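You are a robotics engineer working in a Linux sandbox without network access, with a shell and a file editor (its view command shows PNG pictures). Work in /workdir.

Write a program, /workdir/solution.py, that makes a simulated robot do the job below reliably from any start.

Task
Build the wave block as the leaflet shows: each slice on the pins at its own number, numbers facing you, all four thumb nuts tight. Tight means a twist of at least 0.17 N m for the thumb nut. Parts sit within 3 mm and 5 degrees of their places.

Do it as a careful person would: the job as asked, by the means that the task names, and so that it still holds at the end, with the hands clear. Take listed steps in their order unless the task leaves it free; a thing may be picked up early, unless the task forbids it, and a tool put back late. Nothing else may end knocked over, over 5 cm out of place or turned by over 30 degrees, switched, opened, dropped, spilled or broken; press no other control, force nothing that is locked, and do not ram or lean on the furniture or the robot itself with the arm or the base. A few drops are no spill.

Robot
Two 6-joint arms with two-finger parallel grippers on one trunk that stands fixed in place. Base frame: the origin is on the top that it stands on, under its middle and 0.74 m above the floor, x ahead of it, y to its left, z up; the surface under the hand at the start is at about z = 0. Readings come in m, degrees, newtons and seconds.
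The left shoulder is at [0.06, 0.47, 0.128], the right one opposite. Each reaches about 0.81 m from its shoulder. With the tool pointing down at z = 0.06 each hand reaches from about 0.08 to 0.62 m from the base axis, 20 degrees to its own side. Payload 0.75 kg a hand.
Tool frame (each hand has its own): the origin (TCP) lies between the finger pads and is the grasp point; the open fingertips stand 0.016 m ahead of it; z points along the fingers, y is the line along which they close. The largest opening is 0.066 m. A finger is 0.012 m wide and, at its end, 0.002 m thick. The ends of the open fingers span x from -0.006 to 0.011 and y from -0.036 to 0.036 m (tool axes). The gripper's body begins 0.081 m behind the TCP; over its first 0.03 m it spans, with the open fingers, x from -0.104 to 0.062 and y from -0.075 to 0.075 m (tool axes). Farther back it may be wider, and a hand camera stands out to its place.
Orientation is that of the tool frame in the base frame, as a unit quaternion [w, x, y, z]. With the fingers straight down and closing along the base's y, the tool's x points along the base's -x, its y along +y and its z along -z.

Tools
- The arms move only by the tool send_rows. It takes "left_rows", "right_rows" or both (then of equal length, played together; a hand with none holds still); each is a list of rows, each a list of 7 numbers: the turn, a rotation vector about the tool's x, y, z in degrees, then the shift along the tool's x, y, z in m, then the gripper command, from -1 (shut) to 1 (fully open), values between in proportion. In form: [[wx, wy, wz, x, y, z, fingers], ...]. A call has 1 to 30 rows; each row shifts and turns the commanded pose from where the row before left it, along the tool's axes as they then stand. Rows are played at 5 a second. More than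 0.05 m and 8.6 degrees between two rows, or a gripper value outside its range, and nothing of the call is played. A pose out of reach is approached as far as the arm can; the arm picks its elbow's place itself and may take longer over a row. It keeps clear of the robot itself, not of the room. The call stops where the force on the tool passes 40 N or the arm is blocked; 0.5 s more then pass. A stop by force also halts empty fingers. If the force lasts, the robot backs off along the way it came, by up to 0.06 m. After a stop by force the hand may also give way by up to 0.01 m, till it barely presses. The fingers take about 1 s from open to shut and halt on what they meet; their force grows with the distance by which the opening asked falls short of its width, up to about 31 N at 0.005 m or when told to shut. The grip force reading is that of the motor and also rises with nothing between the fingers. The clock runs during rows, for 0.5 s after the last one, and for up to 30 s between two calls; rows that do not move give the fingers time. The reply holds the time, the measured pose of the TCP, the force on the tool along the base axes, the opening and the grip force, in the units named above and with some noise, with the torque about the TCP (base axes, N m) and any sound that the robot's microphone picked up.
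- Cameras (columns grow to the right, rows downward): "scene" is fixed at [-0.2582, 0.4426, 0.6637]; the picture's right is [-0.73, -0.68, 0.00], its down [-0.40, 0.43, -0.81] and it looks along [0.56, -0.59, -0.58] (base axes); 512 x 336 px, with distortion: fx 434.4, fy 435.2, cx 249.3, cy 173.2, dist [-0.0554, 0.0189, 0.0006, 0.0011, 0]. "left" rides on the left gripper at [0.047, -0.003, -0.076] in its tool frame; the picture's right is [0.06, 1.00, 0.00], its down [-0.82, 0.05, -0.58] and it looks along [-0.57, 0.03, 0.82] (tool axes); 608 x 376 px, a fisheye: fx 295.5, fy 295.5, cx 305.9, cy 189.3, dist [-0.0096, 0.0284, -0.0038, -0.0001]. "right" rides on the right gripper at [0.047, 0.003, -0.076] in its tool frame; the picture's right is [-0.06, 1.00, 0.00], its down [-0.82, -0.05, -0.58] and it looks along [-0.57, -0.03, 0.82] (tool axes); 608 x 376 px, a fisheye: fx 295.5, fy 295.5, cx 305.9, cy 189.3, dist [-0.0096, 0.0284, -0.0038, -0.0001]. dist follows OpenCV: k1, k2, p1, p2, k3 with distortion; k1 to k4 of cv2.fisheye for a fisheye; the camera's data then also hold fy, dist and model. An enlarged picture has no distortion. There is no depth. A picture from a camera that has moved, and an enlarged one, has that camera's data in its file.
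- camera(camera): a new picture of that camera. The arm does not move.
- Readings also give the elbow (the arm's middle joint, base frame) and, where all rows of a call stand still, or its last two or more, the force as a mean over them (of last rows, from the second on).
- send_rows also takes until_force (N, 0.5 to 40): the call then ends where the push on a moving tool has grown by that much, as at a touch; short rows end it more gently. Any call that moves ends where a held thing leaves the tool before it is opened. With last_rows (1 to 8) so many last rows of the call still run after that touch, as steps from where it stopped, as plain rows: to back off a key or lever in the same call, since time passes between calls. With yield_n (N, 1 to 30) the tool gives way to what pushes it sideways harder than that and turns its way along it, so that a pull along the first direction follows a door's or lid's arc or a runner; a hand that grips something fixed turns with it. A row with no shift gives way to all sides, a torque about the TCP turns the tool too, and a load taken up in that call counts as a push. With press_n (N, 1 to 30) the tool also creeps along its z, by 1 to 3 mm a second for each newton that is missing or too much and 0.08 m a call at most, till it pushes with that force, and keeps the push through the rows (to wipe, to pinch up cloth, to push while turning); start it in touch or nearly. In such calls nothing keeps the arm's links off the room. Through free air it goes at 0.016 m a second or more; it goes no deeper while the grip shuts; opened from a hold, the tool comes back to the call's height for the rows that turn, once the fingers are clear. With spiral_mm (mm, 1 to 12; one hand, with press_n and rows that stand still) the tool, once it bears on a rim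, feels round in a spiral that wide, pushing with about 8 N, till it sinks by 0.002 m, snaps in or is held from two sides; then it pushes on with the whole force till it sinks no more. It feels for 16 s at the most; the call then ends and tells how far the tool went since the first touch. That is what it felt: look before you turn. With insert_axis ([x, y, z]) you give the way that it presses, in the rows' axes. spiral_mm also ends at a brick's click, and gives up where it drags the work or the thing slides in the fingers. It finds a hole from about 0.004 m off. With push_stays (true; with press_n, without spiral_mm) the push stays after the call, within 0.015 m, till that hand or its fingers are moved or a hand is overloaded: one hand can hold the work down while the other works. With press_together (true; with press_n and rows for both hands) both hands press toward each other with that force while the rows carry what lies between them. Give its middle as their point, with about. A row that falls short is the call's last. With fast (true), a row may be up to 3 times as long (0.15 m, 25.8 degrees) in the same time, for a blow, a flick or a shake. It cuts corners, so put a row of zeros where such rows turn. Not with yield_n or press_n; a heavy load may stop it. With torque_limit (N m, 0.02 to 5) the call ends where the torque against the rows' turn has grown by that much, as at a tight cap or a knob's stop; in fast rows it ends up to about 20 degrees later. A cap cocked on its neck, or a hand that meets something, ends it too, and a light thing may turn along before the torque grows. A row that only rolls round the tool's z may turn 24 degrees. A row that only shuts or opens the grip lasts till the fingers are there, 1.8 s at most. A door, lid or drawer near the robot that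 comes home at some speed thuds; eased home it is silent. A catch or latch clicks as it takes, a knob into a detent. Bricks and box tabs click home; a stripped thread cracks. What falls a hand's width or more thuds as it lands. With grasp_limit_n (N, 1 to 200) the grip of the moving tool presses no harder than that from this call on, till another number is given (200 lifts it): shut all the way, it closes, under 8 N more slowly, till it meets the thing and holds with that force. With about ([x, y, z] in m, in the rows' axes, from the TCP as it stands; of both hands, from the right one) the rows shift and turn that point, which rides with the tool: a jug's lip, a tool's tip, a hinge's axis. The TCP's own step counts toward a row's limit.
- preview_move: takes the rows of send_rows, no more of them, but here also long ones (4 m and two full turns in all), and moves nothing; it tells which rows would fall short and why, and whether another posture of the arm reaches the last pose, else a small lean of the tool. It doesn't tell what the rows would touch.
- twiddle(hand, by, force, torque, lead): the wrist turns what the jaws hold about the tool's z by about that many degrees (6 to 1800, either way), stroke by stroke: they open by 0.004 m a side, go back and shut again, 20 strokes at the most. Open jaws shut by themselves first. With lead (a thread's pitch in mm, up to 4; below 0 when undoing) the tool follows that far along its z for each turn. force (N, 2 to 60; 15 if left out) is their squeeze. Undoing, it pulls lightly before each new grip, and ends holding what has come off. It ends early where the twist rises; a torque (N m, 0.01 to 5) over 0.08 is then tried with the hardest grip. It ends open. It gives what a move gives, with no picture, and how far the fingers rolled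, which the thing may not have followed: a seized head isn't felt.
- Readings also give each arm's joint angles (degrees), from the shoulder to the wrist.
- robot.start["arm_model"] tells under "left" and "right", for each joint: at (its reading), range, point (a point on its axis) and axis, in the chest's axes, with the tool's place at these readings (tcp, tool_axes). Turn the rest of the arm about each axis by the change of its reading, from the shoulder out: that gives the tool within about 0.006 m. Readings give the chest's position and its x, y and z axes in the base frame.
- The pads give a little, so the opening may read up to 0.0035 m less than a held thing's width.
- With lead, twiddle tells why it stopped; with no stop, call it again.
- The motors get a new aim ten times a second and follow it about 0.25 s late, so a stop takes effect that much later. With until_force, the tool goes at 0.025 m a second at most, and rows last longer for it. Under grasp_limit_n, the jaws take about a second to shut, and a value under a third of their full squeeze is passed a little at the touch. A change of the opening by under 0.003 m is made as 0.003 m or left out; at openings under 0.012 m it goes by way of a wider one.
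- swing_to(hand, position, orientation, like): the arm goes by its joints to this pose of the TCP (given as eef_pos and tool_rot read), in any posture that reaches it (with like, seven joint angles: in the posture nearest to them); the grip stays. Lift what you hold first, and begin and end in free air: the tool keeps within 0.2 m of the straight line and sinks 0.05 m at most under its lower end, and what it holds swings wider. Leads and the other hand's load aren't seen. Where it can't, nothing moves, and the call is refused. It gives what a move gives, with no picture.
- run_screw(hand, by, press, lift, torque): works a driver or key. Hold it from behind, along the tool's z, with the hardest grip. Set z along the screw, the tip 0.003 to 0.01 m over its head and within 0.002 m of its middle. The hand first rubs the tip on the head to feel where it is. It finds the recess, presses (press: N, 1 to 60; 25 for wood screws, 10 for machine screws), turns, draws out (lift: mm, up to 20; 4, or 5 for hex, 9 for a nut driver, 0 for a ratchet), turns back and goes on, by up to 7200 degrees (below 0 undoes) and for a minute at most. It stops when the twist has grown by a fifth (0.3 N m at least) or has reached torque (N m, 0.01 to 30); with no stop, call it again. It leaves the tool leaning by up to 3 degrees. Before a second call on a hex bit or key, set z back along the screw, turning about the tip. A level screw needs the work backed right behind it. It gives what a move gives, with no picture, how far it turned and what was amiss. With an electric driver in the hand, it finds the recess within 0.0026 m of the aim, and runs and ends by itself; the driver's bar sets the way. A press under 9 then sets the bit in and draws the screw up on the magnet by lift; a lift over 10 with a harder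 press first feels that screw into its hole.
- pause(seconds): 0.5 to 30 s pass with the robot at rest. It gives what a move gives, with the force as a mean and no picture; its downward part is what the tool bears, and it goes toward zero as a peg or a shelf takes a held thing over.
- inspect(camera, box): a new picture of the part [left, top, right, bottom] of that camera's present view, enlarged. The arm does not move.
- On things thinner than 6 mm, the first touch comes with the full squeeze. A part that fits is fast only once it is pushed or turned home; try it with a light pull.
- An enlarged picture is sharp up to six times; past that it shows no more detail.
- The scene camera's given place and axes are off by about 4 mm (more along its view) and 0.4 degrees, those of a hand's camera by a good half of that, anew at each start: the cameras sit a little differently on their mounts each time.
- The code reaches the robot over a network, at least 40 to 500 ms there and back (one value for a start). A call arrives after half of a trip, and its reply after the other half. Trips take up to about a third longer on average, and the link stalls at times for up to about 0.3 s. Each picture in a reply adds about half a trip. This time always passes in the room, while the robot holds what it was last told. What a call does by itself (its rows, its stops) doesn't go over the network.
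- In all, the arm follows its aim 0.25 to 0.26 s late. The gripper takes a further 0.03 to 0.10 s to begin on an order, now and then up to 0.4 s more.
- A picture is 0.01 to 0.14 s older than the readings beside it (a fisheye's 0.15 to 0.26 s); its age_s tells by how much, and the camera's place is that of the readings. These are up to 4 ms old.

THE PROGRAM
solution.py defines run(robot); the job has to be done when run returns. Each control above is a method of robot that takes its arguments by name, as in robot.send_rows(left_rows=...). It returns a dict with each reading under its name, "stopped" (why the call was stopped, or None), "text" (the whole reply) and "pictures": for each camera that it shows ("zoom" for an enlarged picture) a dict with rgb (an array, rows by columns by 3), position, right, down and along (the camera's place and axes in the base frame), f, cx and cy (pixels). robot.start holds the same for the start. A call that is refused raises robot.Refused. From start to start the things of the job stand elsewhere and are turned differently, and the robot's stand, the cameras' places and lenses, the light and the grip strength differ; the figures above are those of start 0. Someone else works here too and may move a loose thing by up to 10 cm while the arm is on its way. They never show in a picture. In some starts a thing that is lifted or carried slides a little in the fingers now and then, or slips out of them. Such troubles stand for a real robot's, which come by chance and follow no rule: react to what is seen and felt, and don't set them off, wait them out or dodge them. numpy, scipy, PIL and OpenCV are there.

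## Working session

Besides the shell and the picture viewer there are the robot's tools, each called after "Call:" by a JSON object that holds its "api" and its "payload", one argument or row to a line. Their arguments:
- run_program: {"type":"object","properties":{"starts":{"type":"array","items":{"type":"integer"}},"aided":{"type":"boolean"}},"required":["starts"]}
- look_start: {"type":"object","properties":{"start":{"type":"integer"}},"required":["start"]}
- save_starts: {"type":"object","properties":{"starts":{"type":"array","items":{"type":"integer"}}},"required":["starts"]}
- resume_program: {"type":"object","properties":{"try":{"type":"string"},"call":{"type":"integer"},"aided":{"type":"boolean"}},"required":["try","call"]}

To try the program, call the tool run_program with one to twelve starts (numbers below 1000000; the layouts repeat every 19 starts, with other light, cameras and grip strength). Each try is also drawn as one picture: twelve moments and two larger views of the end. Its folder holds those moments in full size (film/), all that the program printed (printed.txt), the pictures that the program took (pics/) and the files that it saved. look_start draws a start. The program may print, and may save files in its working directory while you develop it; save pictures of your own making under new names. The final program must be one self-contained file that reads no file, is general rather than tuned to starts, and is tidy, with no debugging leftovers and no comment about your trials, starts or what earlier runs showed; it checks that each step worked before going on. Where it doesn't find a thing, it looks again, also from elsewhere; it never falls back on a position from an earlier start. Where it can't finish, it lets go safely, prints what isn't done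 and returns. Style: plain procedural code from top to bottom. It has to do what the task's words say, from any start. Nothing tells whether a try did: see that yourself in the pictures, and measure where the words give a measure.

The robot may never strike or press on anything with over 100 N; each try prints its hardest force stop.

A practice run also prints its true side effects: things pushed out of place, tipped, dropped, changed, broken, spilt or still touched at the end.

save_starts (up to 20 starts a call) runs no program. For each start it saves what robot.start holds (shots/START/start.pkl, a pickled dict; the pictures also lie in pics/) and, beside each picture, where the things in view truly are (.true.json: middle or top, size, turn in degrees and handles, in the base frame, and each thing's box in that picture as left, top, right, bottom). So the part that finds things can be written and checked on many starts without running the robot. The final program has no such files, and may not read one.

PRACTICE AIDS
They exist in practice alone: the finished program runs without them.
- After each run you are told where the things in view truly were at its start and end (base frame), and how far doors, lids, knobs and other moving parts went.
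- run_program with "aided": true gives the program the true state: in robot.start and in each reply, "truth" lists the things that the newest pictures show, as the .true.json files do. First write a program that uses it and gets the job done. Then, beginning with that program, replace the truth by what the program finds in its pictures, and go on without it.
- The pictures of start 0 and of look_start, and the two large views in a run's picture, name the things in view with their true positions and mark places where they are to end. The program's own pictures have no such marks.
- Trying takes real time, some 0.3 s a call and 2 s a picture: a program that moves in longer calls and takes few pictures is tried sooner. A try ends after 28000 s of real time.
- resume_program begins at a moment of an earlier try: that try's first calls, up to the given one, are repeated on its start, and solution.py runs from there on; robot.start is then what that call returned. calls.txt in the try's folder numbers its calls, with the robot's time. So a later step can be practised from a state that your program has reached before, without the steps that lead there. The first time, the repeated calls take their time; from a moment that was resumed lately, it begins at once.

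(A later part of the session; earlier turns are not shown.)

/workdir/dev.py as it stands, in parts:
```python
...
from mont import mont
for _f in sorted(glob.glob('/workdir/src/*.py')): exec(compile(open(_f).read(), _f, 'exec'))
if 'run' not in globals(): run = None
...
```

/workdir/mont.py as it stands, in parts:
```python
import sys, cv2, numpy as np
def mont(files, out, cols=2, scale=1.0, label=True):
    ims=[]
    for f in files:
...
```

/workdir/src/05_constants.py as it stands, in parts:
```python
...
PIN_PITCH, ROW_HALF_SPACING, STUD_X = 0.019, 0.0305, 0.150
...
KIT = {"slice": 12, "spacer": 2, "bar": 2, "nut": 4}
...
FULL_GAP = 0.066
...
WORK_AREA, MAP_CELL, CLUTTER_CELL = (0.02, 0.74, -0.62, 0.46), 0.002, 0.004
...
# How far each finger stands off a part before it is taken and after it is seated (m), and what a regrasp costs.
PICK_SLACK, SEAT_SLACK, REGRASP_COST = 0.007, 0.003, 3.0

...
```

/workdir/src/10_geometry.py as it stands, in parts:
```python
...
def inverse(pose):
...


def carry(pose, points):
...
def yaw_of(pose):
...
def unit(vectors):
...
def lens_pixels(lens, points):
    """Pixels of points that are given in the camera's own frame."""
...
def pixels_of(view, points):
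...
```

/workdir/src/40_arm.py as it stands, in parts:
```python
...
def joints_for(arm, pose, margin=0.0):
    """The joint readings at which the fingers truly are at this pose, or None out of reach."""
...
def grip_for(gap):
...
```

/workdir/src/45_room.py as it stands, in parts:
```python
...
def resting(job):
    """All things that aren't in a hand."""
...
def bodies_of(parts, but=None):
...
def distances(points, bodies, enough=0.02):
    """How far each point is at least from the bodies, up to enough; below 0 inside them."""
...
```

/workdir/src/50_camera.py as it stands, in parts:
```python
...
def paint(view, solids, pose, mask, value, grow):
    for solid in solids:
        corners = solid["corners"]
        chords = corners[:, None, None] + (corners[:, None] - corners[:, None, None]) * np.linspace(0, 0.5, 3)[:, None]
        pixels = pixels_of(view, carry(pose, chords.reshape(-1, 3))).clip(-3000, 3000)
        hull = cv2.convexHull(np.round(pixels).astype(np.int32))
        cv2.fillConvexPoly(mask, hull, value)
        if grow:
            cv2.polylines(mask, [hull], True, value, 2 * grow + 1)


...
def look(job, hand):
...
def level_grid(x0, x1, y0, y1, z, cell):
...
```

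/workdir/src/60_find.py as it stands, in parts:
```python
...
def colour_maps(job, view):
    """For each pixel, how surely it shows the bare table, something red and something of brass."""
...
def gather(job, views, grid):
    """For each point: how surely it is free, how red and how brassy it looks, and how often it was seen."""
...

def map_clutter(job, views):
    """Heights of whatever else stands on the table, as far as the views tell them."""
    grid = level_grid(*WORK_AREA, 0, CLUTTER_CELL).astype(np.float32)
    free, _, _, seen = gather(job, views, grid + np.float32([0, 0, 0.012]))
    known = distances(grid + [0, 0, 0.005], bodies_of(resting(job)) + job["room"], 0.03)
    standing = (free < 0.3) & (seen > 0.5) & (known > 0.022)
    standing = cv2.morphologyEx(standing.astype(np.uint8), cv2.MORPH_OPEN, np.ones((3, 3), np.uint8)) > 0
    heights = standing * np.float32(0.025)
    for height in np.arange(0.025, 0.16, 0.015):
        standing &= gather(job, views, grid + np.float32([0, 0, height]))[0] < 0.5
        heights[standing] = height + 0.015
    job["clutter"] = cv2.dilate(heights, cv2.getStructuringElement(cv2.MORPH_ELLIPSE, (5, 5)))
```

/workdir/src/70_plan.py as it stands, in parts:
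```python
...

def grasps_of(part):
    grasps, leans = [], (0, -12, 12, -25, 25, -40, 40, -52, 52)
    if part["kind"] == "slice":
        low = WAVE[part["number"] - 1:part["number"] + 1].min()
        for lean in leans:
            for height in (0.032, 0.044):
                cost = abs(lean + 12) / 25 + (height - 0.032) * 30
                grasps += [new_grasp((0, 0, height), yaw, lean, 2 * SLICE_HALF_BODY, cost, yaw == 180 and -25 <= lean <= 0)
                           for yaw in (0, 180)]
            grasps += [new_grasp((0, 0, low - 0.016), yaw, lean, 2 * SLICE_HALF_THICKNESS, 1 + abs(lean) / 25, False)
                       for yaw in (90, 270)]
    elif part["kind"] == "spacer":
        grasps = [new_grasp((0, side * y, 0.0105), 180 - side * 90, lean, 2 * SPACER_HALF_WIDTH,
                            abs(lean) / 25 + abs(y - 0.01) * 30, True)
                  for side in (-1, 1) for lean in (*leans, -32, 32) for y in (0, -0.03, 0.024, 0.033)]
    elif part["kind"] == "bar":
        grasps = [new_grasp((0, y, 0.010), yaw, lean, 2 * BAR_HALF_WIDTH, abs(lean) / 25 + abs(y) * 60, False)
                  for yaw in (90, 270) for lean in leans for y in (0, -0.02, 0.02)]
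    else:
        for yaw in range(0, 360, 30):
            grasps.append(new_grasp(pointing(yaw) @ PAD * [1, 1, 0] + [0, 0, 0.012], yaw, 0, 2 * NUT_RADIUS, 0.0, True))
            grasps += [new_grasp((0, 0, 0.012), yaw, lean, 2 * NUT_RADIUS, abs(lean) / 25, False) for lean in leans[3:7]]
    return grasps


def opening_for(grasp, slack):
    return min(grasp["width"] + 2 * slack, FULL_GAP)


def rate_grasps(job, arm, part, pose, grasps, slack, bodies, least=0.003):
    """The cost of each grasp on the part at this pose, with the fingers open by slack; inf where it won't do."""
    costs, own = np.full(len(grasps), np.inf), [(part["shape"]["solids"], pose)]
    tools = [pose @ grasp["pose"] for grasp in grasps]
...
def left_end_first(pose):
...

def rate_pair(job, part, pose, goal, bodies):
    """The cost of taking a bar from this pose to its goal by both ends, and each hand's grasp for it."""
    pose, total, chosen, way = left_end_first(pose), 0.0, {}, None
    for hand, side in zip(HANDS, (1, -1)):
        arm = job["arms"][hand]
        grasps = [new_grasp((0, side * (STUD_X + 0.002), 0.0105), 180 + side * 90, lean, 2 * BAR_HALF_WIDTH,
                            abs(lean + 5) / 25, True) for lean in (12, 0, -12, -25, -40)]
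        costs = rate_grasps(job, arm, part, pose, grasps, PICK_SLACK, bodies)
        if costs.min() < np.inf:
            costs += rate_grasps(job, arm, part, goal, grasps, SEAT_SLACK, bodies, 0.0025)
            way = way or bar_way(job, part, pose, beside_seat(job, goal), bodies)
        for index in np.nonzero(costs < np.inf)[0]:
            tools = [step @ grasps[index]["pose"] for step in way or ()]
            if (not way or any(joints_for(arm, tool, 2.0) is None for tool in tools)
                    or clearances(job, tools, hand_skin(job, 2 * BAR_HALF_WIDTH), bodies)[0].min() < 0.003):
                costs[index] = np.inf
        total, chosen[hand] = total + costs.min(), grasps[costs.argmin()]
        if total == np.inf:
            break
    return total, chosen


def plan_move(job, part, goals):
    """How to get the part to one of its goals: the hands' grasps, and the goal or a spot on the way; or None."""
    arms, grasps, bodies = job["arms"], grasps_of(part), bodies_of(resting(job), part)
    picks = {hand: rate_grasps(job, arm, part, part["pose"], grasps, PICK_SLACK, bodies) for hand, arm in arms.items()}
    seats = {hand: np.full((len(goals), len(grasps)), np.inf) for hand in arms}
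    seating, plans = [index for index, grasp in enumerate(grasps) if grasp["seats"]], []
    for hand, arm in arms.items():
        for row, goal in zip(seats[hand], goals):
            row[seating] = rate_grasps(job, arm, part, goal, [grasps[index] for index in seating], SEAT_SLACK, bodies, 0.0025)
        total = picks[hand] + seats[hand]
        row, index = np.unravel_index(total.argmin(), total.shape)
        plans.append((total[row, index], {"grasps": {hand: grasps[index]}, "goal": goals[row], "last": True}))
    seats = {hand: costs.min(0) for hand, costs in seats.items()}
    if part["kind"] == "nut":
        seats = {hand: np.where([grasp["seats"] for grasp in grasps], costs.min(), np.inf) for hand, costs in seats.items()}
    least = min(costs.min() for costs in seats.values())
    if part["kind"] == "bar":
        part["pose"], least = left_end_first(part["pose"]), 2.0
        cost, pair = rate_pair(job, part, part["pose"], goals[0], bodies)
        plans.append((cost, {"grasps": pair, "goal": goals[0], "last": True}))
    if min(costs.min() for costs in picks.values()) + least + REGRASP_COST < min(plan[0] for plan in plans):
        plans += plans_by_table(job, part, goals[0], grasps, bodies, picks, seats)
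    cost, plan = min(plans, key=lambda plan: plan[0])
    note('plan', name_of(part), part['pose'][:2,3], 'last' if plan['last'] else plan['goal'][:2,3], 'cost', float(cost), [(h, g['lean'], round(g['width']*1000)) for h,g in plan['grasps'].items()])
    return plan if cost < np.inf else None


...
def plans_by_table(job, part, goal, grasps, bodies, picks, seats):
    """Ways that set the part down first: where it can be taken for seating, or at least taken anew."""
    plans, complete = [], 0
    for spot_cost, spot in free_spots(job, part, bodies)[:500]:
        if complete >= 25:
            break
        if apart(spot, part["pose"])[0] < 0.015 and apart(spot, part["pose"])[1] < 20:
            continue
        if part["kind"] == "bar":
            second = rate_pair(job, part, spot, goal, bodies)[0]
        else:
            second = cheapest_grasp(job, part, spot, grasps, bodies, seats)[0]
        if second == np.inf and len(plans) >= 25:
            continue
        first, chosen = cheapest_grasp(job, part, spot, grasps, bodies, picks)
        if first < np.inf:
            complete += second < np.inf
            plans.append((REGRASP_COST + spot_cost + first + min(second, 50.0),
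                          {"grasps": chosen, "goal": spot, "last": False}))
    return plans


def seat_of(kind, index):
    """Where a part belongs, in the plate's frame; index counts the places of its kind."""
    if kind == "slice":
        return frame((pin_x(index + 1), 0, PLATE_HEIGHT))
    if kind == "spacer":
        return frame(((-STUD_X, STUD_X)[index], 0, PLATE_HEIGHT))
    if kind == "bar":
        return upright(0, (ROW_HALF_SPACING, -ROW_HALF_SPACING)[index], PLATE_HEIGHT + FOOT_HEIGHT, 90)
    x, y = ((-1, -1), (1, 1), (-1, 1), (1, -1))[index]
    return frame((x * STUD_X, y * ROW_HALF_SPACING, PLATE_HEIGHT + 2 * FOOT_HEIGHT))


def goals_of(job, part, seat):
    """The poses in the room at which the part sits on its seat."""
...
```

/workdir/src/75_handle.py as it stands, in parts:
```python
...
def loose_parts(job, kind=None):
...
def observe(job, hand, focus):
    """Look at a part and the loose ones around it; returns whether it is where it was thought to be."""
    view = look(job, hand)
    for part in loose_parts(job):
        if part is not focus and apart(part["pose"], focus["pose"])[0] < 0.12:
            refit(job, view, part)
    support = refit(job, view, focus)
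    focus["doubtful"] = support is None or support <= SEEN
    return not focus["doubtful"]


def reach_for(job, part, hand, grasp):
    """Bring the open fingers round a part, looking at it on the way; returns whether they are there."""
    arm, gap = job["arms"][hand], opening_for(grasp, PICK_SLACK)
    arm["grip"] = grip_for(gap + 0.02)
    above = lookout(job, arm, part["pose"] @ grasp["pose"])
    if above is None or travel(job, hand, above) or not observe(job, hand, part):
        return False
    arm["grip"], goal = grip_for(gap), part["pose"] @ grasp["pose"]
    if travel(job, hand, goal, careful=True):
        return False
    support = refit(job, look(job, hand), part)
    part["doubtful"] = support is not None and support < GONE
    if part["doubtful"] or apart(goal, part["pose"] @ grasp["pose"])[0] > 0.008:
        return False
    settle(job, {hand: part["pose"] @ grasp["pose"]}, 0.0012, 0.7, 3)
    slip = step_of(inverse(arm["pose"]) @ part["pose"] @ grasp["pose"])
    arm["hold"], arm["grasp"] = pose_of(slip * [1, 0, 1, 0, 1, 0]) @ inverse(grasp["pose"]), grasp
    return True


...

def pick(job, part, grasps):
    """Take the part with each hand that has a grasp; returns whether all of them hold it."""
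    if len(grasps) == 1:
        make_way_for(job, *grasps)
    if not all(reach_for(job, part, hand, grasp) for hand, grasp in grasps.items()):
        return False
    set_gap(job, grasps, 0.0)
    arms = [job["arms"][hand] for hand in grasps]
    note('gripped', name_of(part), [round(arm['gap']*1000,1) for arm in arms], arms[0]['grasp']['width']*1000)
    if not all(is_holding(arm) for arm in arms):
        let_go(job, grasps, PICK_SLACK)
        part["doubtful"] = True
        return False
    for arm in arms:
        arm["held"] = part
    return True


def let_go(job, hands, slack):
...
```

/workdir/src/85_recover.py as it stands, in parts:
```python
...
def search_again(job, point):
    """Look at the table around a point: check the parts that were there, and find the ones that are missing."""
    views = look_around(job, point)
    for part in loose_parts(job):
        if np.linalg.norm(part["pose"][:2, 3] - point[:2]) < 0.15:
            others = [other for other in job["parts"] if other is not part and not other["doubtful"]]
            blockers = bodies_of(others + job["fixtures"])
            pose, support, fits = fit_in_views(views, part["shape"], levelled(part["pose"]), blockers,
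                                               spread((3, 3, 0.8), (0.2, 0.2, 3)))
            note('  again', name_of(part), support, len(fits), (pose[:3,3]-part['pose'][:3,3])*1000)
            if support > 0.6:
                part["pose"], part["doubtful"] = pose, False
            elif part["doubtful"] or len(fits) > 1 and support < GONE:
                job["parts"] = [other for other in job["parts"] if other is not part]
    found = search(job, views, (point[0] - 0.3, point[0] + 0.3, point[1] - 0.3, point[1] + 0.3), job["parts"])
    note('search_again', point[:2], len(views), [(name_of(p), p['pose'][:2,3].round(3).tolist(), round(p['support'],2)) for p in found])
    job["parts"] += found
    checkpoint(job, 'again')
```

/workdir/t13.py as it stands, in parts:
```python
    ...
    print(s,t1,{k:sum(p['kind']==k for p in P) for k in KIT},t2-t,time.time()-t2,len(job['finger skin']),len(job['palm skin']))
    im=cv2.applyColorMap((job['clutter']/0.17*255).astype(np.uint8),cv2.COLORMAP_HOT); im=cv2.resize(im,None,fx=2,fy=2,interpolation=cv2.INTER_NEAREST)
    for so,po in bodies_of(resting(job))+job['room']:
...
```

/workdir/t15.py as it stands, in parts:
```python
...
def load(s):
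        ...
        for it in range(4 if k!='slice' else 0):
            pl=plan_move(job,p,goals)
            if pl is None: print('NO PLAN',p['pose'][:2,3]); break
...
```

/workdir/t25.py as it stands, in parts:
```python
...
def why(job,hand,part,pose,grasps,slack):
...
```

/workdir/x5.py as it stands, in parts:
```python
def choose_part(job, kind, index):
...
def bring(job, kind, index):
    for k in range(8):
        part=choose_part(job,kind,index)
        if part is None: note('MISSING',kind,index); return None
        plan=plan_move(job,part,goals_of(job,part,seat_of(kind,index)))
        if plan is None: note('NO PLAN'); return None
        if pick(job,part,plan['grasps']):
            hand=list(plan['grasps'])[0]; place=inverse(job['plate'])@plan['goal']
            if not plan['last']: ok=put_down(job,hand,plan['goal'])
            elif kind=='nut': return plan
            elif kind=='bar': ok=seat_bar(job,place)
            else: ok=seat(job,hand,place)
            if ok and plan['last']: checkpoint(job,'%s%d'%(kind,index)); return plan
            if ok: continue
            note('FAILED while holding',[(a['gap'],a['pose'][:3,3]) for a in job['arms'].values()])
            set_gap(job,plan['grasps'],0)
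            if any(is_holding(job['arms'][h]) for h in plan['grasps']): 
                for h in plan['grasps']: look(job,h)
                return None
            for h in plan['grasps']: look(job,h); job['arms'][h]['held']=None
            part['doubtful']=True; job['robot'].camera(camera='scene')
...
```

```bash
cd /workdir; python3 - <<'EOF'
def sub(f,a,b,n=1):
    s=open('/workdir/src/'+f).read(); assert a in s,(f,a); open('/workdir/src/'+f,'w').write(s.replace(a,b,n))
sub('60_find.py','''    grid = level_grid(*WORK_AREA, 0, CLUTTER_CELL).astype(np.float32)
    free, _, _, seen = gather(job, views, grid + np.float32([0, 0, 0.012]))
''','''    grid = level_grid(*WORK_AREA, 0, CLUTTER_CELL).astype(np.float32)
    views = [dict(view, colours=colour_maps(job, view).copy()) for view in views]
    for view in views:
        for solids, pose in bodies_of(resting(job)) + job["room"][1:]:
            paint(view, solids[:4], pose, view["colours"], (0, 0, 0, 0), 2)
    free, _, _, seen = gather(job, views, grid + np.float32([0, 0, 0.012]))
''')
sub('50_camera.py','''        pixels = pixels_of(view, carry(pose, chords.reshape(-1, 3))).clip(-3000, 3000)
        hull = cv2.convexHull(np.round(pixels).astype(np.int32))
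''','''        points = carry(inverse(view["pose"]) @ pose, chords.reshape(-1, 3))
        points = points[unit(points)[:, 2] > 0.2]
        if len(points) < 3:
            continue
        hull = cv2.convexHull(np.round(lens_pixels(view["lens"], points)).astype(np.int32))
''')
sub('70_plan.py','''def grasps_of(part):''','''def low_grip(lean):
    """The height at which the pads take a spacer or a bar, so that the fingertips stay off what it lies on."""
    return 0.0105 + 0.00005 * abs(lean)


def grasps_of(part):''')
sub('70_plan.py','(0, side * y, 0.0105)','(0, side * y, low_grip(lean))')
sub('70_plan.py','(0, y, 0.010), yaw','(0, y, low_grip(lean)), yaw')
sub('70_plan.py','(STUD_X + 0.002), 0.0105)','(STUD_X + 0.002), low_grip(lean))')
# slack as a property of the grasp
sub('70_plan.py','''def opening_for(grasp, slack):
    return min(grasp["width"] + 2 * slack, FULL_GAP)


def rate_grasps(job, arm, part, pose, grasps, slack, bodies, least=0.003):
    """The cost of each grasp on the part at this pose, with the fingers open by slack; inf where it won't do."""
    costs, own''','''def opening_for(grasp, slack):
    return min(grasp["width"] + 2 * slack, FULL_GAP)


def rate_grasps(job, arm, part, pose, grasps, slack, bodies, least=0.0025):
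    """The cost of each grasp on the part at this pose, with the fingers open by slack; inf where it won't do."""
    costs, own''')
s=open('src/70_plan.py').read()
s=s.replace('def rate_pair(job, part, pose, goal, bodies):','def rate_pair(job, part, pose, goal, slack, bodies):')
s=s.replace('costs = rate_grasps(job, arm, part, pose, grasps, PICK_SLACK, bodies)','costs = rate_grasps(job, arm, part, pose, grasps, slack, bodies)')
s=s.replace('SEAT_SLACK, bodies, 0.0025)','SEAT_SLACK, bodies)')
s=s.replace('def plan_move(job, part, goals):','def plan_move(job, part, goals, slack):')
s=s.replace('part["pose"], grasps, PICK_SLACK, bodies) for','part["pose"], grasps, slack, bodies) for')
s=s.replace('rate_pair(job, part, part["pose"], goals[0], bodies)','rate_pair(job, part, part["pose"], goals[0], slack, bodies)')
s=s.replace('rate_pair(job, part, spot, goal, bodies)','rate_pair(job, part, spot, goal, PICK_SLACK, bodies)')
s=s.replace('    return plan if cost < np.inf else None\n','    return dict(plan, slack=slack) if cost < np.inf else None\n')
open('src/70_plan.py','w').write(s)
sub('75_handle.py','def reach_for(job, part, hand, grasp):','def reach_for(job, part, hand, grasp, slack):')
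sub('75_handle.py','opening_for(grasp, PICK_SLACK)\n    arm["grip"] = grip_for(gap + 0.02)','opening_for(grasp, slack)\n    arm["grip"] = grip_for(gap + 0.02)')
sub('75_handle.py','def pick(job, part, grasps):','def pick(job, part, grasps, slack):')
sub('75_handle.py','reach_for(job, part, hand, grasp) for','reach_for(job, part, hand, grasp, slack) for')
sub('75_handle.py','let_go(job, grasps, PICK_SLACK)','let_go(job, grasps, slack)')
sub('05_constants.py','PICK_SLACK, SEAT_SLACK, REGRASP_COST = 0.007, 0.003, 3.0','PICK_SLACK, TIGHT_SLACK, SEAT_SLACK, REGRASP_COST = 0.007, 0.004, 0.003, 3.0')
s=open('x5.py').read()
s=s.replace("plan=plan_move(job,part,goals_of(job,part,seat_of(kind,index)))","goals=goals_of(job,part,seat_of(kind,index)); plan=plan_move(job,part,goals,PICK_SLACK) or plan_move(job,part,goals,TIGHT_SLACK)").replace("plan['grasps']):\n            hand","plan['grasps'],plan['slack']):\n            hand")
open('x5.py','w').write(s)
s=open('t15.py').read().replace("pl=plan_move(job,p,goals)","pl=plan_move(job,p,goals,PICK_SLACK) or plan_move(job,p,goals,TIGHT_SLACK)"); open('t15.py','w').write(s)
EOF
python3 t13.py 0 1 3 5 > o1.txt & python3 t13.py 8 13 17 18 > o2.txt; wait; cat o1.txt o2.txt; python3 t15.py 1 3 > o1.txt & python3 t15.py 8 18 >o2.txt; wait; cat o1.txt o2.txt | cut -c5-130
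```

```text
0 0.30956172943115234 {'slice': 12, 'spacer': 2, 'bar': 2, 'nut': 4} 12.661036252975464 0.981020450592041 267 293
1 0.22565197944641113 {'slice': 12, 'spacer': 2, 'bar': 2, 'nut': 4} 15.534056663513184 0.9131619930267334 267 293
3 0.252427339553833 {'slice': 12, 'spacer': 2, 'bar': 2, 'nut': 4} 13.904903411865234 0.7885572910308838 267 293
5 0.21440911293029785 {'slice': 12, 'spacer': 2, 'bar': 2, 'nut': 4} 12.838952779769897 0.85349440574646 267 293
8 0.28054285049438477 {'slice': 12, 'spacer': 2, 'bar': 2, 'nut': 4} 7.863780975341797 1.0028235912322998 267 293
13 0.23499393463134766 {'slice': 11, 'spacer': 2, 'bar': 2, 'nut': 4} 24.40287137031555 0.9864113330841064 267 293
17 0.2454681396484375 {'slice': 12, 'spacer': 2, 'bar': 2, 'nut': 4} 12.520573377609253 0.8395750522613525 267 293
18 0.2409377098083496 {'slice': 12, 'spacer': 2, 'bar': 2, 'nut': 4} 13.801994800567627 0.8189191818237305 267 293
tart 1
plan a spacer [0.47 0.02] last cost 7.52 [('right', -25, 22)]
plan a spacer [ 0.48 -0.21] last cost 6.32 [('right', 25, 22)]
plan a bar [ 0.4  -0.13] last cost 5.99 [('left', -12, 14), ('right', 0, 14)]
plan a bar [ 0.35 -0.1 ] last cost 11.84 [('left', 0, 14), ('right', -25, 14)]
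time 3.5
plan a nut [0.1  0.03] [0.14 0.04] cost 7.39 [('left', 25, 24)]
plan a nut [0.14 0.04] last cost 0.72 [('right', 0, 24)]
plan a nut [ 0.18 -0.46] [0.14 0.04] cost 9.95 [('right', 25, 24)]
plan a nut [0.14 0.04] last cost 0.83 [('right', 0, 24)]
plan a nut [0.19 0.15] last cost 0.68 [('left', 0, 24)]
plan a nut [ 0.06 -0.33] last cost 1.33 [('right', 0, 24)]
tart 3
plan a spacer [ 0.47 -0.06] last cost 7.16 [('right', 25, 22)]
plan a spacer [ 0.46 -0.21] last cost 7.73 [('right', 25, 22)]
plan a bar [ 0.4  -0.14] last cost 8.37 [('left', -12, 14), ('right', 0, 14)]
plan a bar [ 0.35 -0.13] [ 0.16 -0.02] cost 11.02 [('right', 0, 14)]
plan a bar [ 0.16 -0.02] last cost 5.12 [('left', 0, 14), ('right', 0, 14)]
time 6.0
plan a nut [0.05 0.15] last cost 0.78 [('left', 0, 24)]
plan a nut [ 0.33 -0.37] last cost 0.90 [('right', 0, 24)]
plan a nut [0.11 0.01] [0.14 0.06] cost 8.94 [('left', 40, 24)]
plan a nut [0.14 0.06] last cost 0.75 [('right', 0, 24)]
plan a nut [ 0.15 -0.36] last cost 1.34 [('right', 0, 24)]
tart 8
plan a spacer [ 0.42 -0.11] last cost 7.86 [('left', 25, 22)]
plan a spacer [ 0.37 -0.34] last cost 5.91 [('right', 25, 22)]
plan a bar [ 0.38 -0.12] last cost 5.37 [('left', 0, 14), ('right', 0, 14)]
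plan a bar [ 0.14 -0.15] [ 0.14 -0.08] cost 9.38 [('right', 0, 14)]
plan a bar [ 0.14 -0.08] last cost 5.56 [('left', -12, 14), ('right', 0, 14)]
time 7.9
plan a nut [0.18 0.13] last cost 0.72 [('left', 0, 24)]
plan a nut [ 0.18 -0.47] last cost inf [('left', 0, 24)]
plan a nut [ 0.18 -0.47] last cost inf [('left', 0, 24)]
LAN [ 0.18 -0.47]
plan a nut [0.18 0.05] last cost 0.77 [('left', 0, 24)]
plan a nut [ 0.17 -0.4 ] [ 0.14 -0.04] cost 6.85 [('right', 25, 24)]
plan a nut [ 0.14 -0.04] last cost 1.21 [('right', 0, 24)]
tart 18
plan a spacer [ 0.47 -0.02] last cost 7.44 [('right', -25, 22)]
plan a spacer [ 0.46 -0.25] last cost 8.12 [('right', 25, 22)]
plan a bar [ 0.39 -0.15] last cost 5.90 [('left', -12, 14), ('right', 0, 14)]
plan a bar [ 0.34 -0.11] last cost inf [('left', 0, 14)]
plan a bar [ 0.34 -0.11] last cost inf [('left', 0, 14)]
LAN [ 0.34 -0.11]
plan a nut [0.11 0.03] [0.14 0.04] cost 7.62 [('left', 25, 24)]
plan a nut [0.14 0.04] last cost 0.72 [('right', 0, 24)]
plan a nut [ 0.19 -0.34] last cost 1.14 [('right', 0, 24)]
plan a nut [0.25 0.08] last cost 0.75 [('left', 0, 24)]
plan a nut [ 0.1  -0.32] last cost 1.33 [('right', 0, 24)]
```

View /workdir/v/b.png

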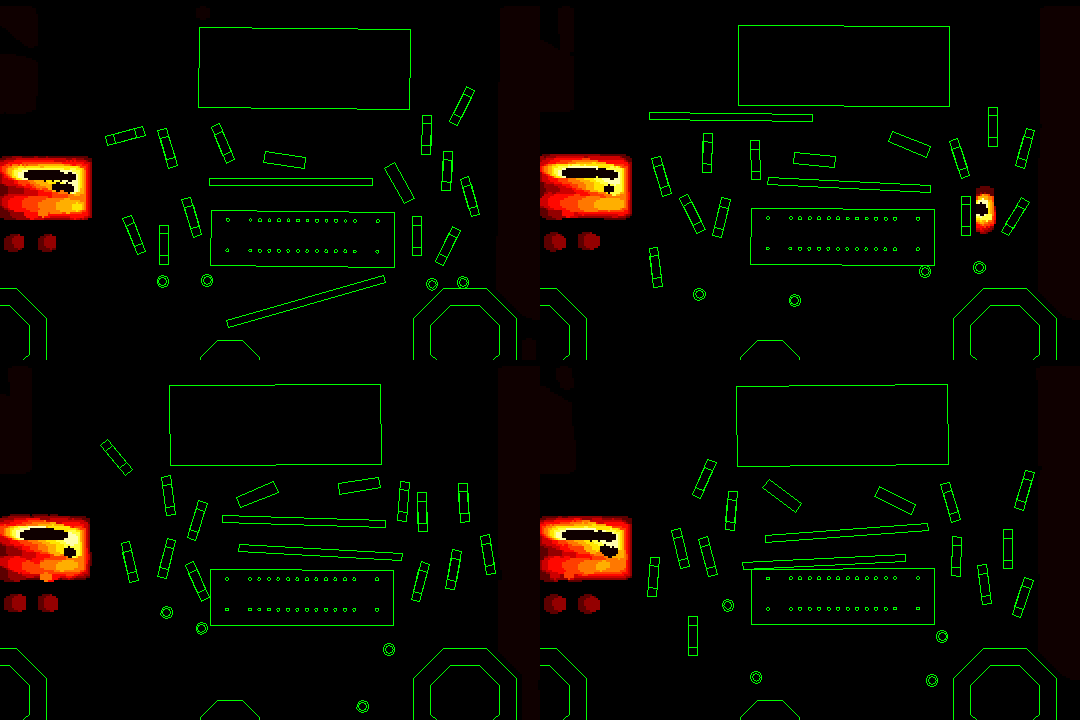

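```bash
cd /workdir; ls v | head -80; ls runs; ls runs/002*/pics | head -40
```

```text
a.png
b.png
c.png
d.png
002_start2
003_start10
003_start2
003_start7
004_start11
004_start7
004_start8
005_start2
006_start0
006_start1
006_start13
006_start17
006_start18
006_start3
006_start5
006_start8
007_start1
008_start1
009_start5
000_left.json
000_left.png
000_right.json
000_right.png
000_scene.json
000_scene.png
001_zoom.json
001_zoom.png
002_zoom.json
002_zoom.png
003_zoom.json
003_zoom.png
004_zoom.json
004_zoom.png
005_zoom.json
005_zoom.png
006_zoom.json
006_zoom.png
009_right.json
009_right.png
010_zoom.json
010_zoom.png
```

```bash
cd /workdir; python3 - <<'EOF'
import cv2,glob
from mont import mont
ims=[cv2.imread(f) for f in sorted(glob.glob('runs/002_start2/pics/*zoom.png'))]
print([i.shape for i in ims])
mont([cv2.resize(i,(640,int(640*i.shape[0]/i.shape[1]))) for i in ims[:7]],'v/a.png',3)
EOF
```

```text
[(333, 512, 3), (333, 512, 3), (333, 512, 3), (333, 512, 3), (333, 512, 3), (333, 512, 3), (608, 608, 3)]
```

View /workdir/v/a.png

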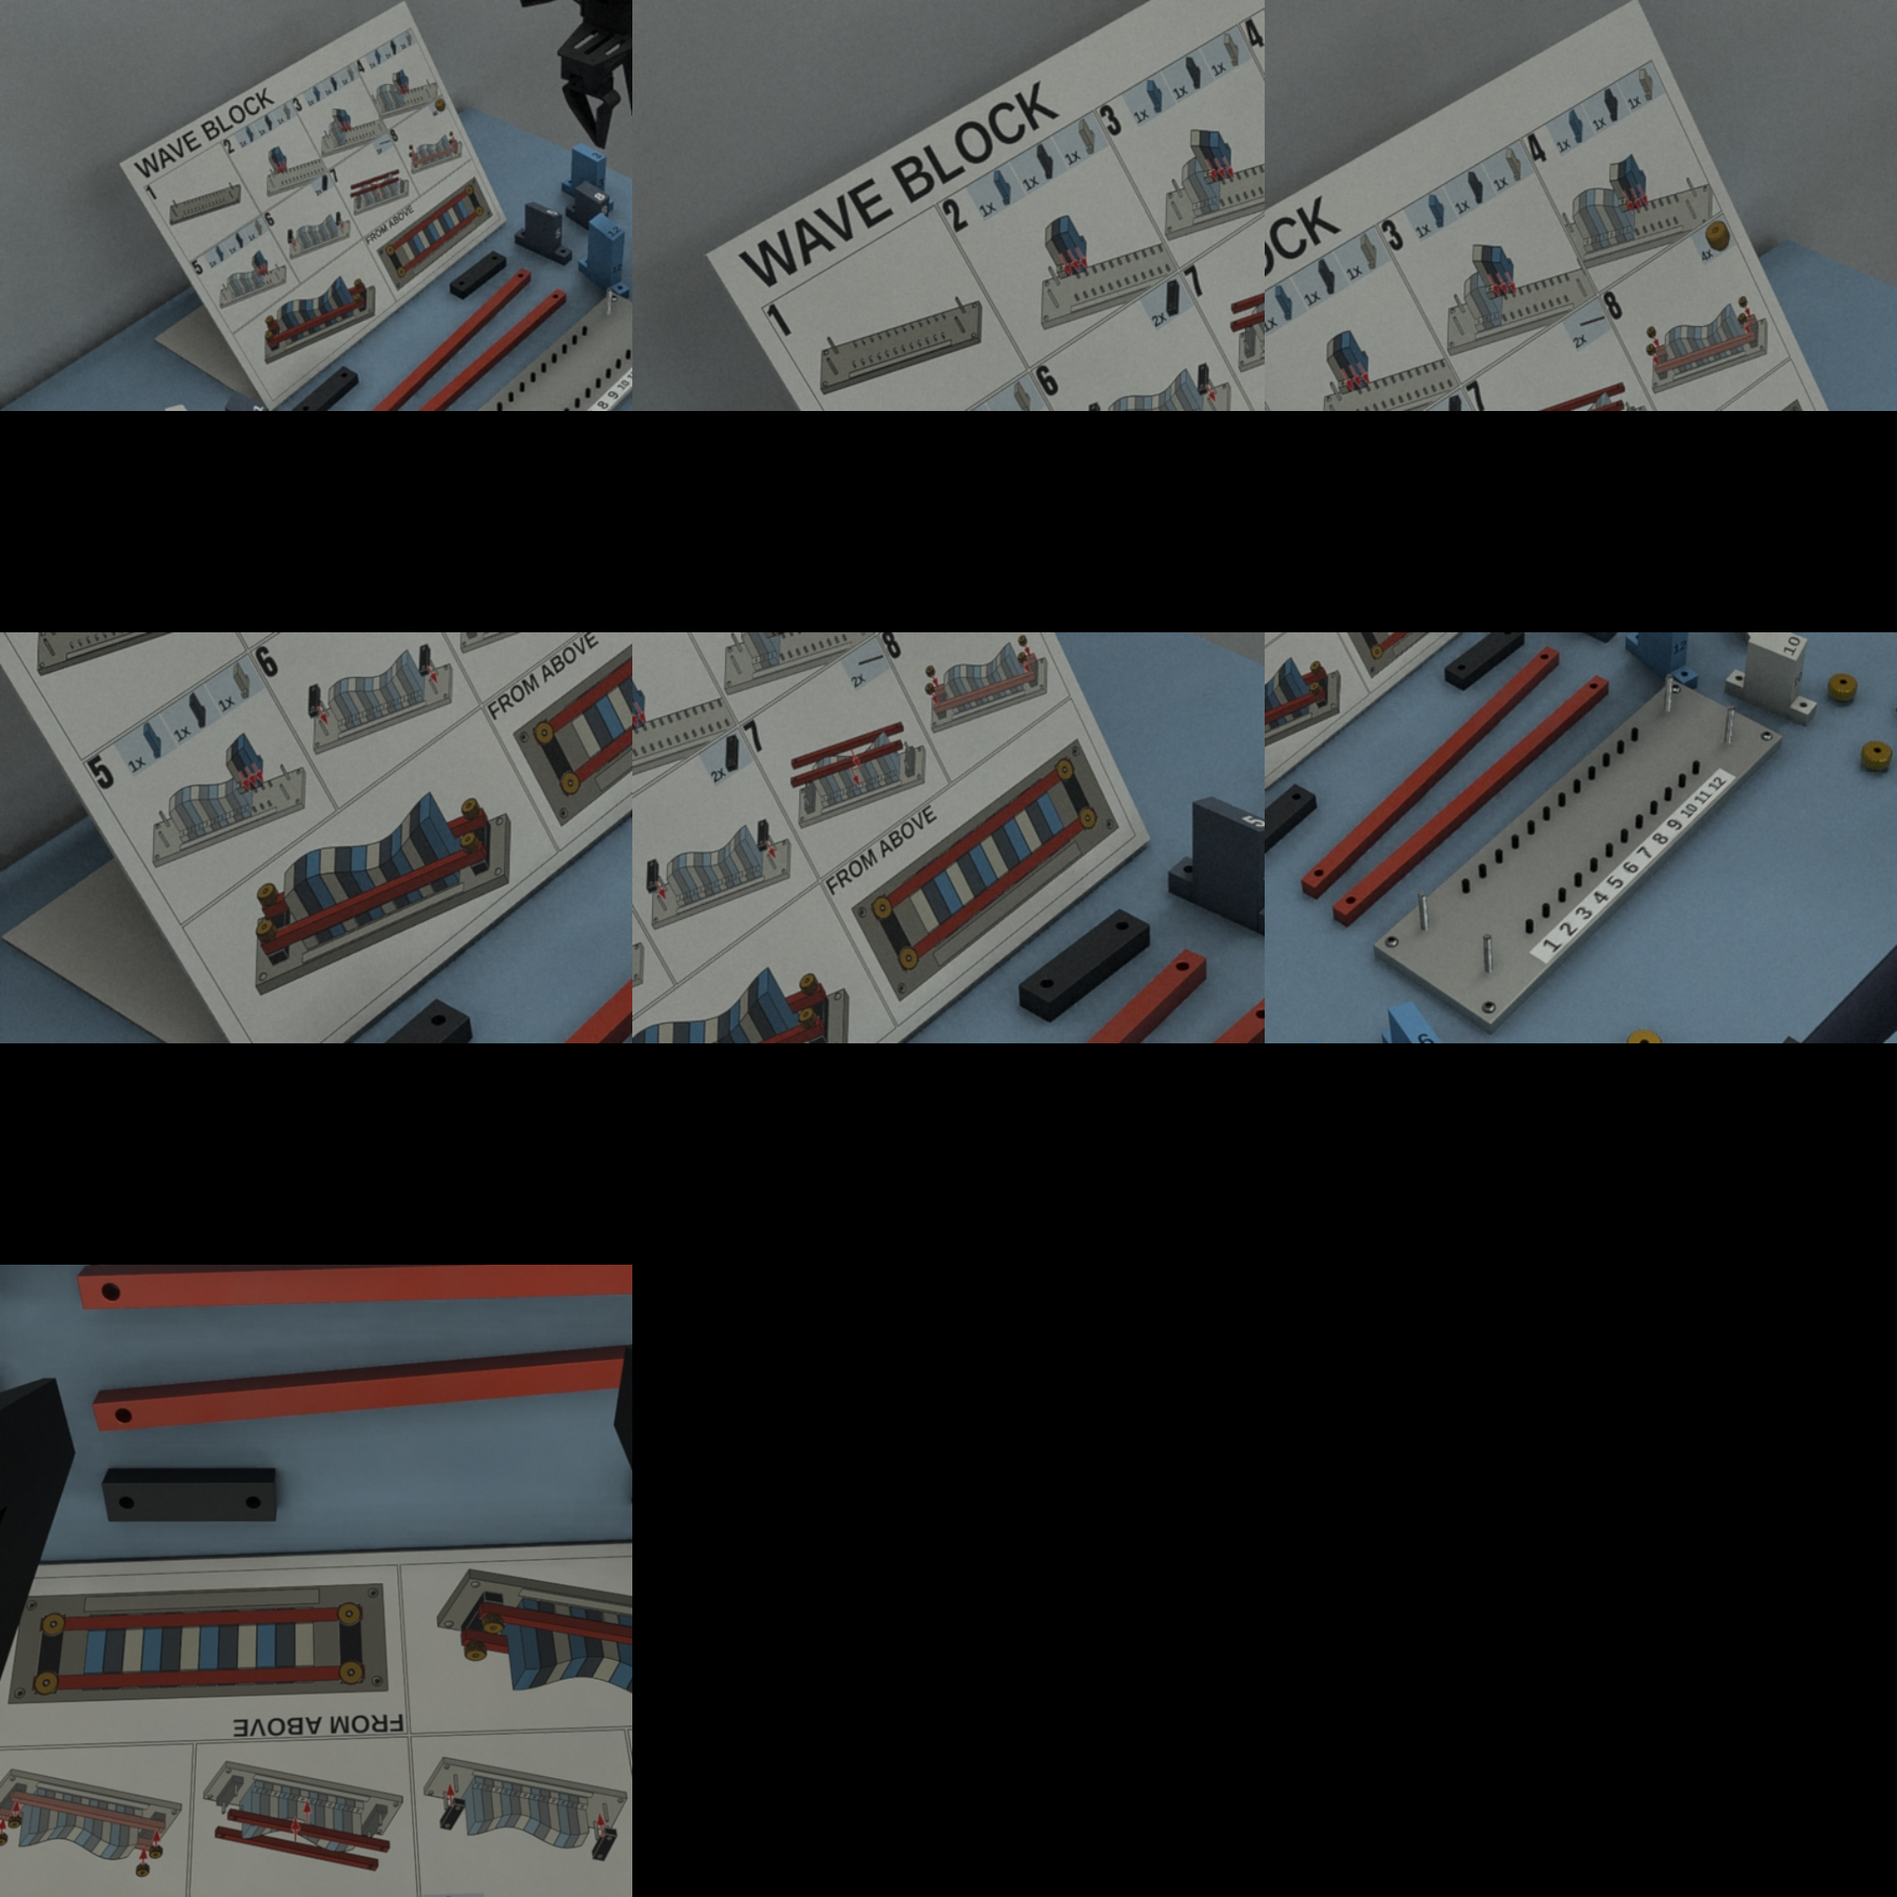

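```bash
cd /workdir; sed -i 's/(ROW_HALF_SPACING, -ROW_HALF_SPACING)\[index\]/(-ROW_HALF_SPACING, ROW_HALF_SPACING)[index]/' src/70_plan.py; cat > t26.py <<'EOF'
exec(open('t25.py').read().split("job=load")[0])
job=load(18)
for k in ('slice','spacer'):
    for i in range(KIT[k]): p=choose_part(job,k,i); p['pose']=job['plate']@seat_of(k,i); p['place']=seat_of(k,i)
p=choose_part(job,'bar',0); pose=left_end_first(p['pose']); print(pose[:3,3],yaw_of(pose),job['plate'][:3,3],yaw_of(job['plate']))
print(carry(inverse(job['plate'])@pose,[[-.007,.163,0],[-.007,0,0],[-.007,-.163,0]])*1000)
why(job,'right',p,pose,[g for g in grasps_of(p) if abs(g['lean'])<13],TIGHT_SLACK)
plan_move(job,p,goals_of(job,p,seat_of('bar',0)),TIGHT_SLACK)
job=load(8)
n=min(loose_parts(job,'nut'),key=lambda p:p['pose'][1,3]); print(n['pose'][:3,3]*1000,job['arms']['right']['shoulder']*1000)
why(job,'right',n,n['pose'],[g for g in grasps_of(n) if abs(g['lean']) in(25,40) and joints_for(job['arms']['right'],n['pose']@g['pose'],3) is not None][:6],PICK_SLACK)
EOF
python3 t26.py
```

```text
[ 0.34 -0.11 -0.  ] 2.5565680045168593 [ 0.27 -0.15  0.  ] -89.84133544970005
[[-199.55   49.27   -0.38]
 [ -36.69   56.09   -0.19]
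 [ 126.17   62.91    0.  ]]
-87 0 J ok [53.0, 28.0, 90.0, -0.0, 62.0, -40.0] up True parts -2.0 room 20.0 all -2.0 low 4.3
-87 0 J ok [51.0, 25.0, 95.0, -0.0, 60.0, -41.0] up True parts -1.4 room 20.0 all -1.4 low 4.3
-87 0 J ok [54.0, 31.0, 86.0, -0.0, 64.0, -38.0] up True parts -2.7 room 20.0 all -2.7 low 4.3
-87 -12 J ok [49.0, 23.0, 100.0, 11.0, 49.0, -50.0] up True parts -1.6 room 20.0 all -1.6 low 3.8
-87 -12 J ok [47.0, 21.0, 103.0, 11.0, 48.0, -53.0] up True parts -1.4 room 20.0 all -1.4 low 3.8
-87 -12 J ok [51.0, 25.0, 96.0, 10.0, 50.0, -48.0] up True parts -2.3 room 20.0 all -2.3 low 3.8
-87 12 J ok [56.0, 34.0, 80.0, -7.0, 75.0, -34.0] up True parts -1.8 room 20.0 all -1.8 low 3.9
-87 12 J ok [55.0, 32.0, 85.0, -8.0, 73.0, -35.0] up True parts -1.5 room 20.0 all -1.5 low 3.9
-87 12 J ok [57.0, 38.0, 74.0, -7.0, 78.0, -33.0] up True parts -2.7 room 20.0 all -2.7 low 3.9
93 0 J ok [52.0, 27.0, 92.0, -0.0, 61.0, 140.0] up True parts -2.0 room 20.0 all -2.0 low 4.3
93 0 J ok [51.0, 25.0, 96.0, -0.0, 59.0, 138.0] up True parts -1.5 room 20.0 all -1.5 low 4.3
93 0 J ok [54.0, 30.0, 87.0, -0.0, 63.0, 141.0] up True parts -2.9 room 20.0 all -2.9 low 4.3
93 -12 J ok [56.0, 34.0, 81.0, -7.0, 75.0, 146.0] up True parts -4.4 room 20.0 all -4.4 low 3.8
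93 -12 J ok [54.0, 31.0, 86.0, -8.0, 73.0, 145.0] up True parts -3.4 room 20.0 all -3.4 low 3.8
93 -12 J ok [57.0, 37.0, 76.0, -7.0, 77.0, 147.0] up True parts -2.8 room 20.0 all -2.8 low 3.8
93 12 J ok [49.0, 22.0, 101.0, 11.0, 49.0, 129.0] up True parts -1.4 room 20.0 all -1.4 low 3.9
93 12 J ok [47.0, 20.0, 105.0, 12.0, 47.0, 127.0] up True parts -1.3 room 20.0 all -1.3 low 3.9
93 12 J ok [50.0, 25.0, 97.0, 10.0, 50.0, 132.0] up True parts -2.1 room 20.0 all -2.1 low 3.9
[0] plan a bar [ 0.34 -0.11] last cost inf [('left', 0, 14)]
[ 175.03 -466.02    0.  ] [  60.19 -470.18  127.9 ]
-180 25 J ok [1.0, -8.0, 149.0, 0.0, 65.0, 1.0] up True parts -3.9 room 4.2 all -101.1 low 4.2
-180 40 J ok [1.0, 5.0, 141.0, 1.0, 74.0, 0.0] up True parts -8.7 room 3.8 all -117.8 low 3.9
-150 25 J ok [15.0, -9.0, 150.0, -7.0, 64.0, -11.0] up True parts -6.5 room -5.4 all -6.5 low 4.2
-150 40 J ok [17.0, 4.0, 143.0, -9.0, 73.0, -7.0] up True parts -8.4 room -5.8 all -8.4 low 3.9
-120 25 J ok [28.0, -13.0, 153.0, -15.0, 62.0, -23.0] up True parts -8.8 room -9.1 all -9.1 low 4.2
-120 40 J ok [34.0, 1.0, 147.0, -18.0, 70.0, -14.0] up True parts -8.4 room -8.7 all -8.7 low 3.9
```

```bash
cd /workdir; python3 - <<'EOF'
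def sub(f,a,b,n=1):
    s=open('/workdir/src/'+f).read(); assert a in s,(f,a); open('/workdir/src/'+f,'w').write(s.replace(a,b,n))
s=open('src/60_find.py').read()
s=s[:s.index('def map_clutter')]+'''def map_clutter(job, views):
    """Heights of whatever else stands on the table, as far as the views tell them."""
    grid = level_grid(*WORK_AREA, 0, CLUTTER_CELL).astype(np.float32)
    views = [dict(view, colours=colour_maps(job, view).copy()) for view in views]
    for view in views:
        for solids, pose in bodies_of(resting(job)) + job["room"][1:]:
            paint(view, solids[:4], pose, view["colours"], (0, 0, 0, 0), 3)
    free, _, _, seen = gather(job, views, grid + np.float32([0, 0, 0.012]))
    standing = cv2.morphologyEx(np.uint8((free < 0.3) & (seen > 0.5)), cv2.MORPH_OPEN, np.ones((3, 3), np.uint8)) > 0
    job["standing"] = standing * np.float32(0.025)
    for height in np.arange(0.025, 0.16, 0.015):
        standing &= gather(job, views, grid + np.float32([0, 0, height]))[0] < 0.5
        job["standing"][standing] = height + 0.015
    clear_clutter(job, [])


def clear_clutter(job, views):
    """Strike from the clutter what is a known thing after all, and where these views show the bare table."""
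    grid = level_grid(*WORK_AREA, 0.008, CLUTTER_CELL).astype(np.float32)
    cells = np.nonzero(job["standing"])
    if len(cells[0]):
        known = distances(grid[cells], bodies_of(resting(job)) + job["room"], 0.03) < 0.022
        job["standing"][cells] *= ~known & (gather(job, views, grid[cells])[0] < 0.5)
    job["standing"] *= cv2.morphologyEx(np.uint8(job["standing"] > 0), cv2.MORPH_OPEN, np.ones((3, 3), np.uint8))
    job["clutter"] = cv2.dilate(job["standing"], cv2.getStructuringElement(cv2.MORPH_ELLIPSE, (5, 5)))
'''
open('src/60_find.py','w').write(s)
sub('75_handle.py','''    view = look(job, hand)
    for part in loose_parts(job):''','''    view = look(job, hand)
    clear_clutter(job, [view])
    for part in loose_parts(job):''')
sub('85_recover.py','''    job["parts"] += found
''','''    job["parts"] += found
    clear_clutter(job, views)
''')
s=open('t13.py').read().replace("(job['clutter']/0.17*255).astype(np.uint8)","((job['clutter']>0)*60+job['clutter']/0.18*190).astype(np.uint8)"); open('t13.py','w').write(s)
EOF
python3 t13.py 0 1 3 5 > o1.txt & python3 t13.py 8 13 17 18 > o2.txt; wait; python3 -c "
import cv2,numpy as np
cv2.imwrite('v/c.png',np.vstack([cv2.imread('v/a.png'),cv2.imread('v/b.png')]))"
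```

```text
(no output)
```

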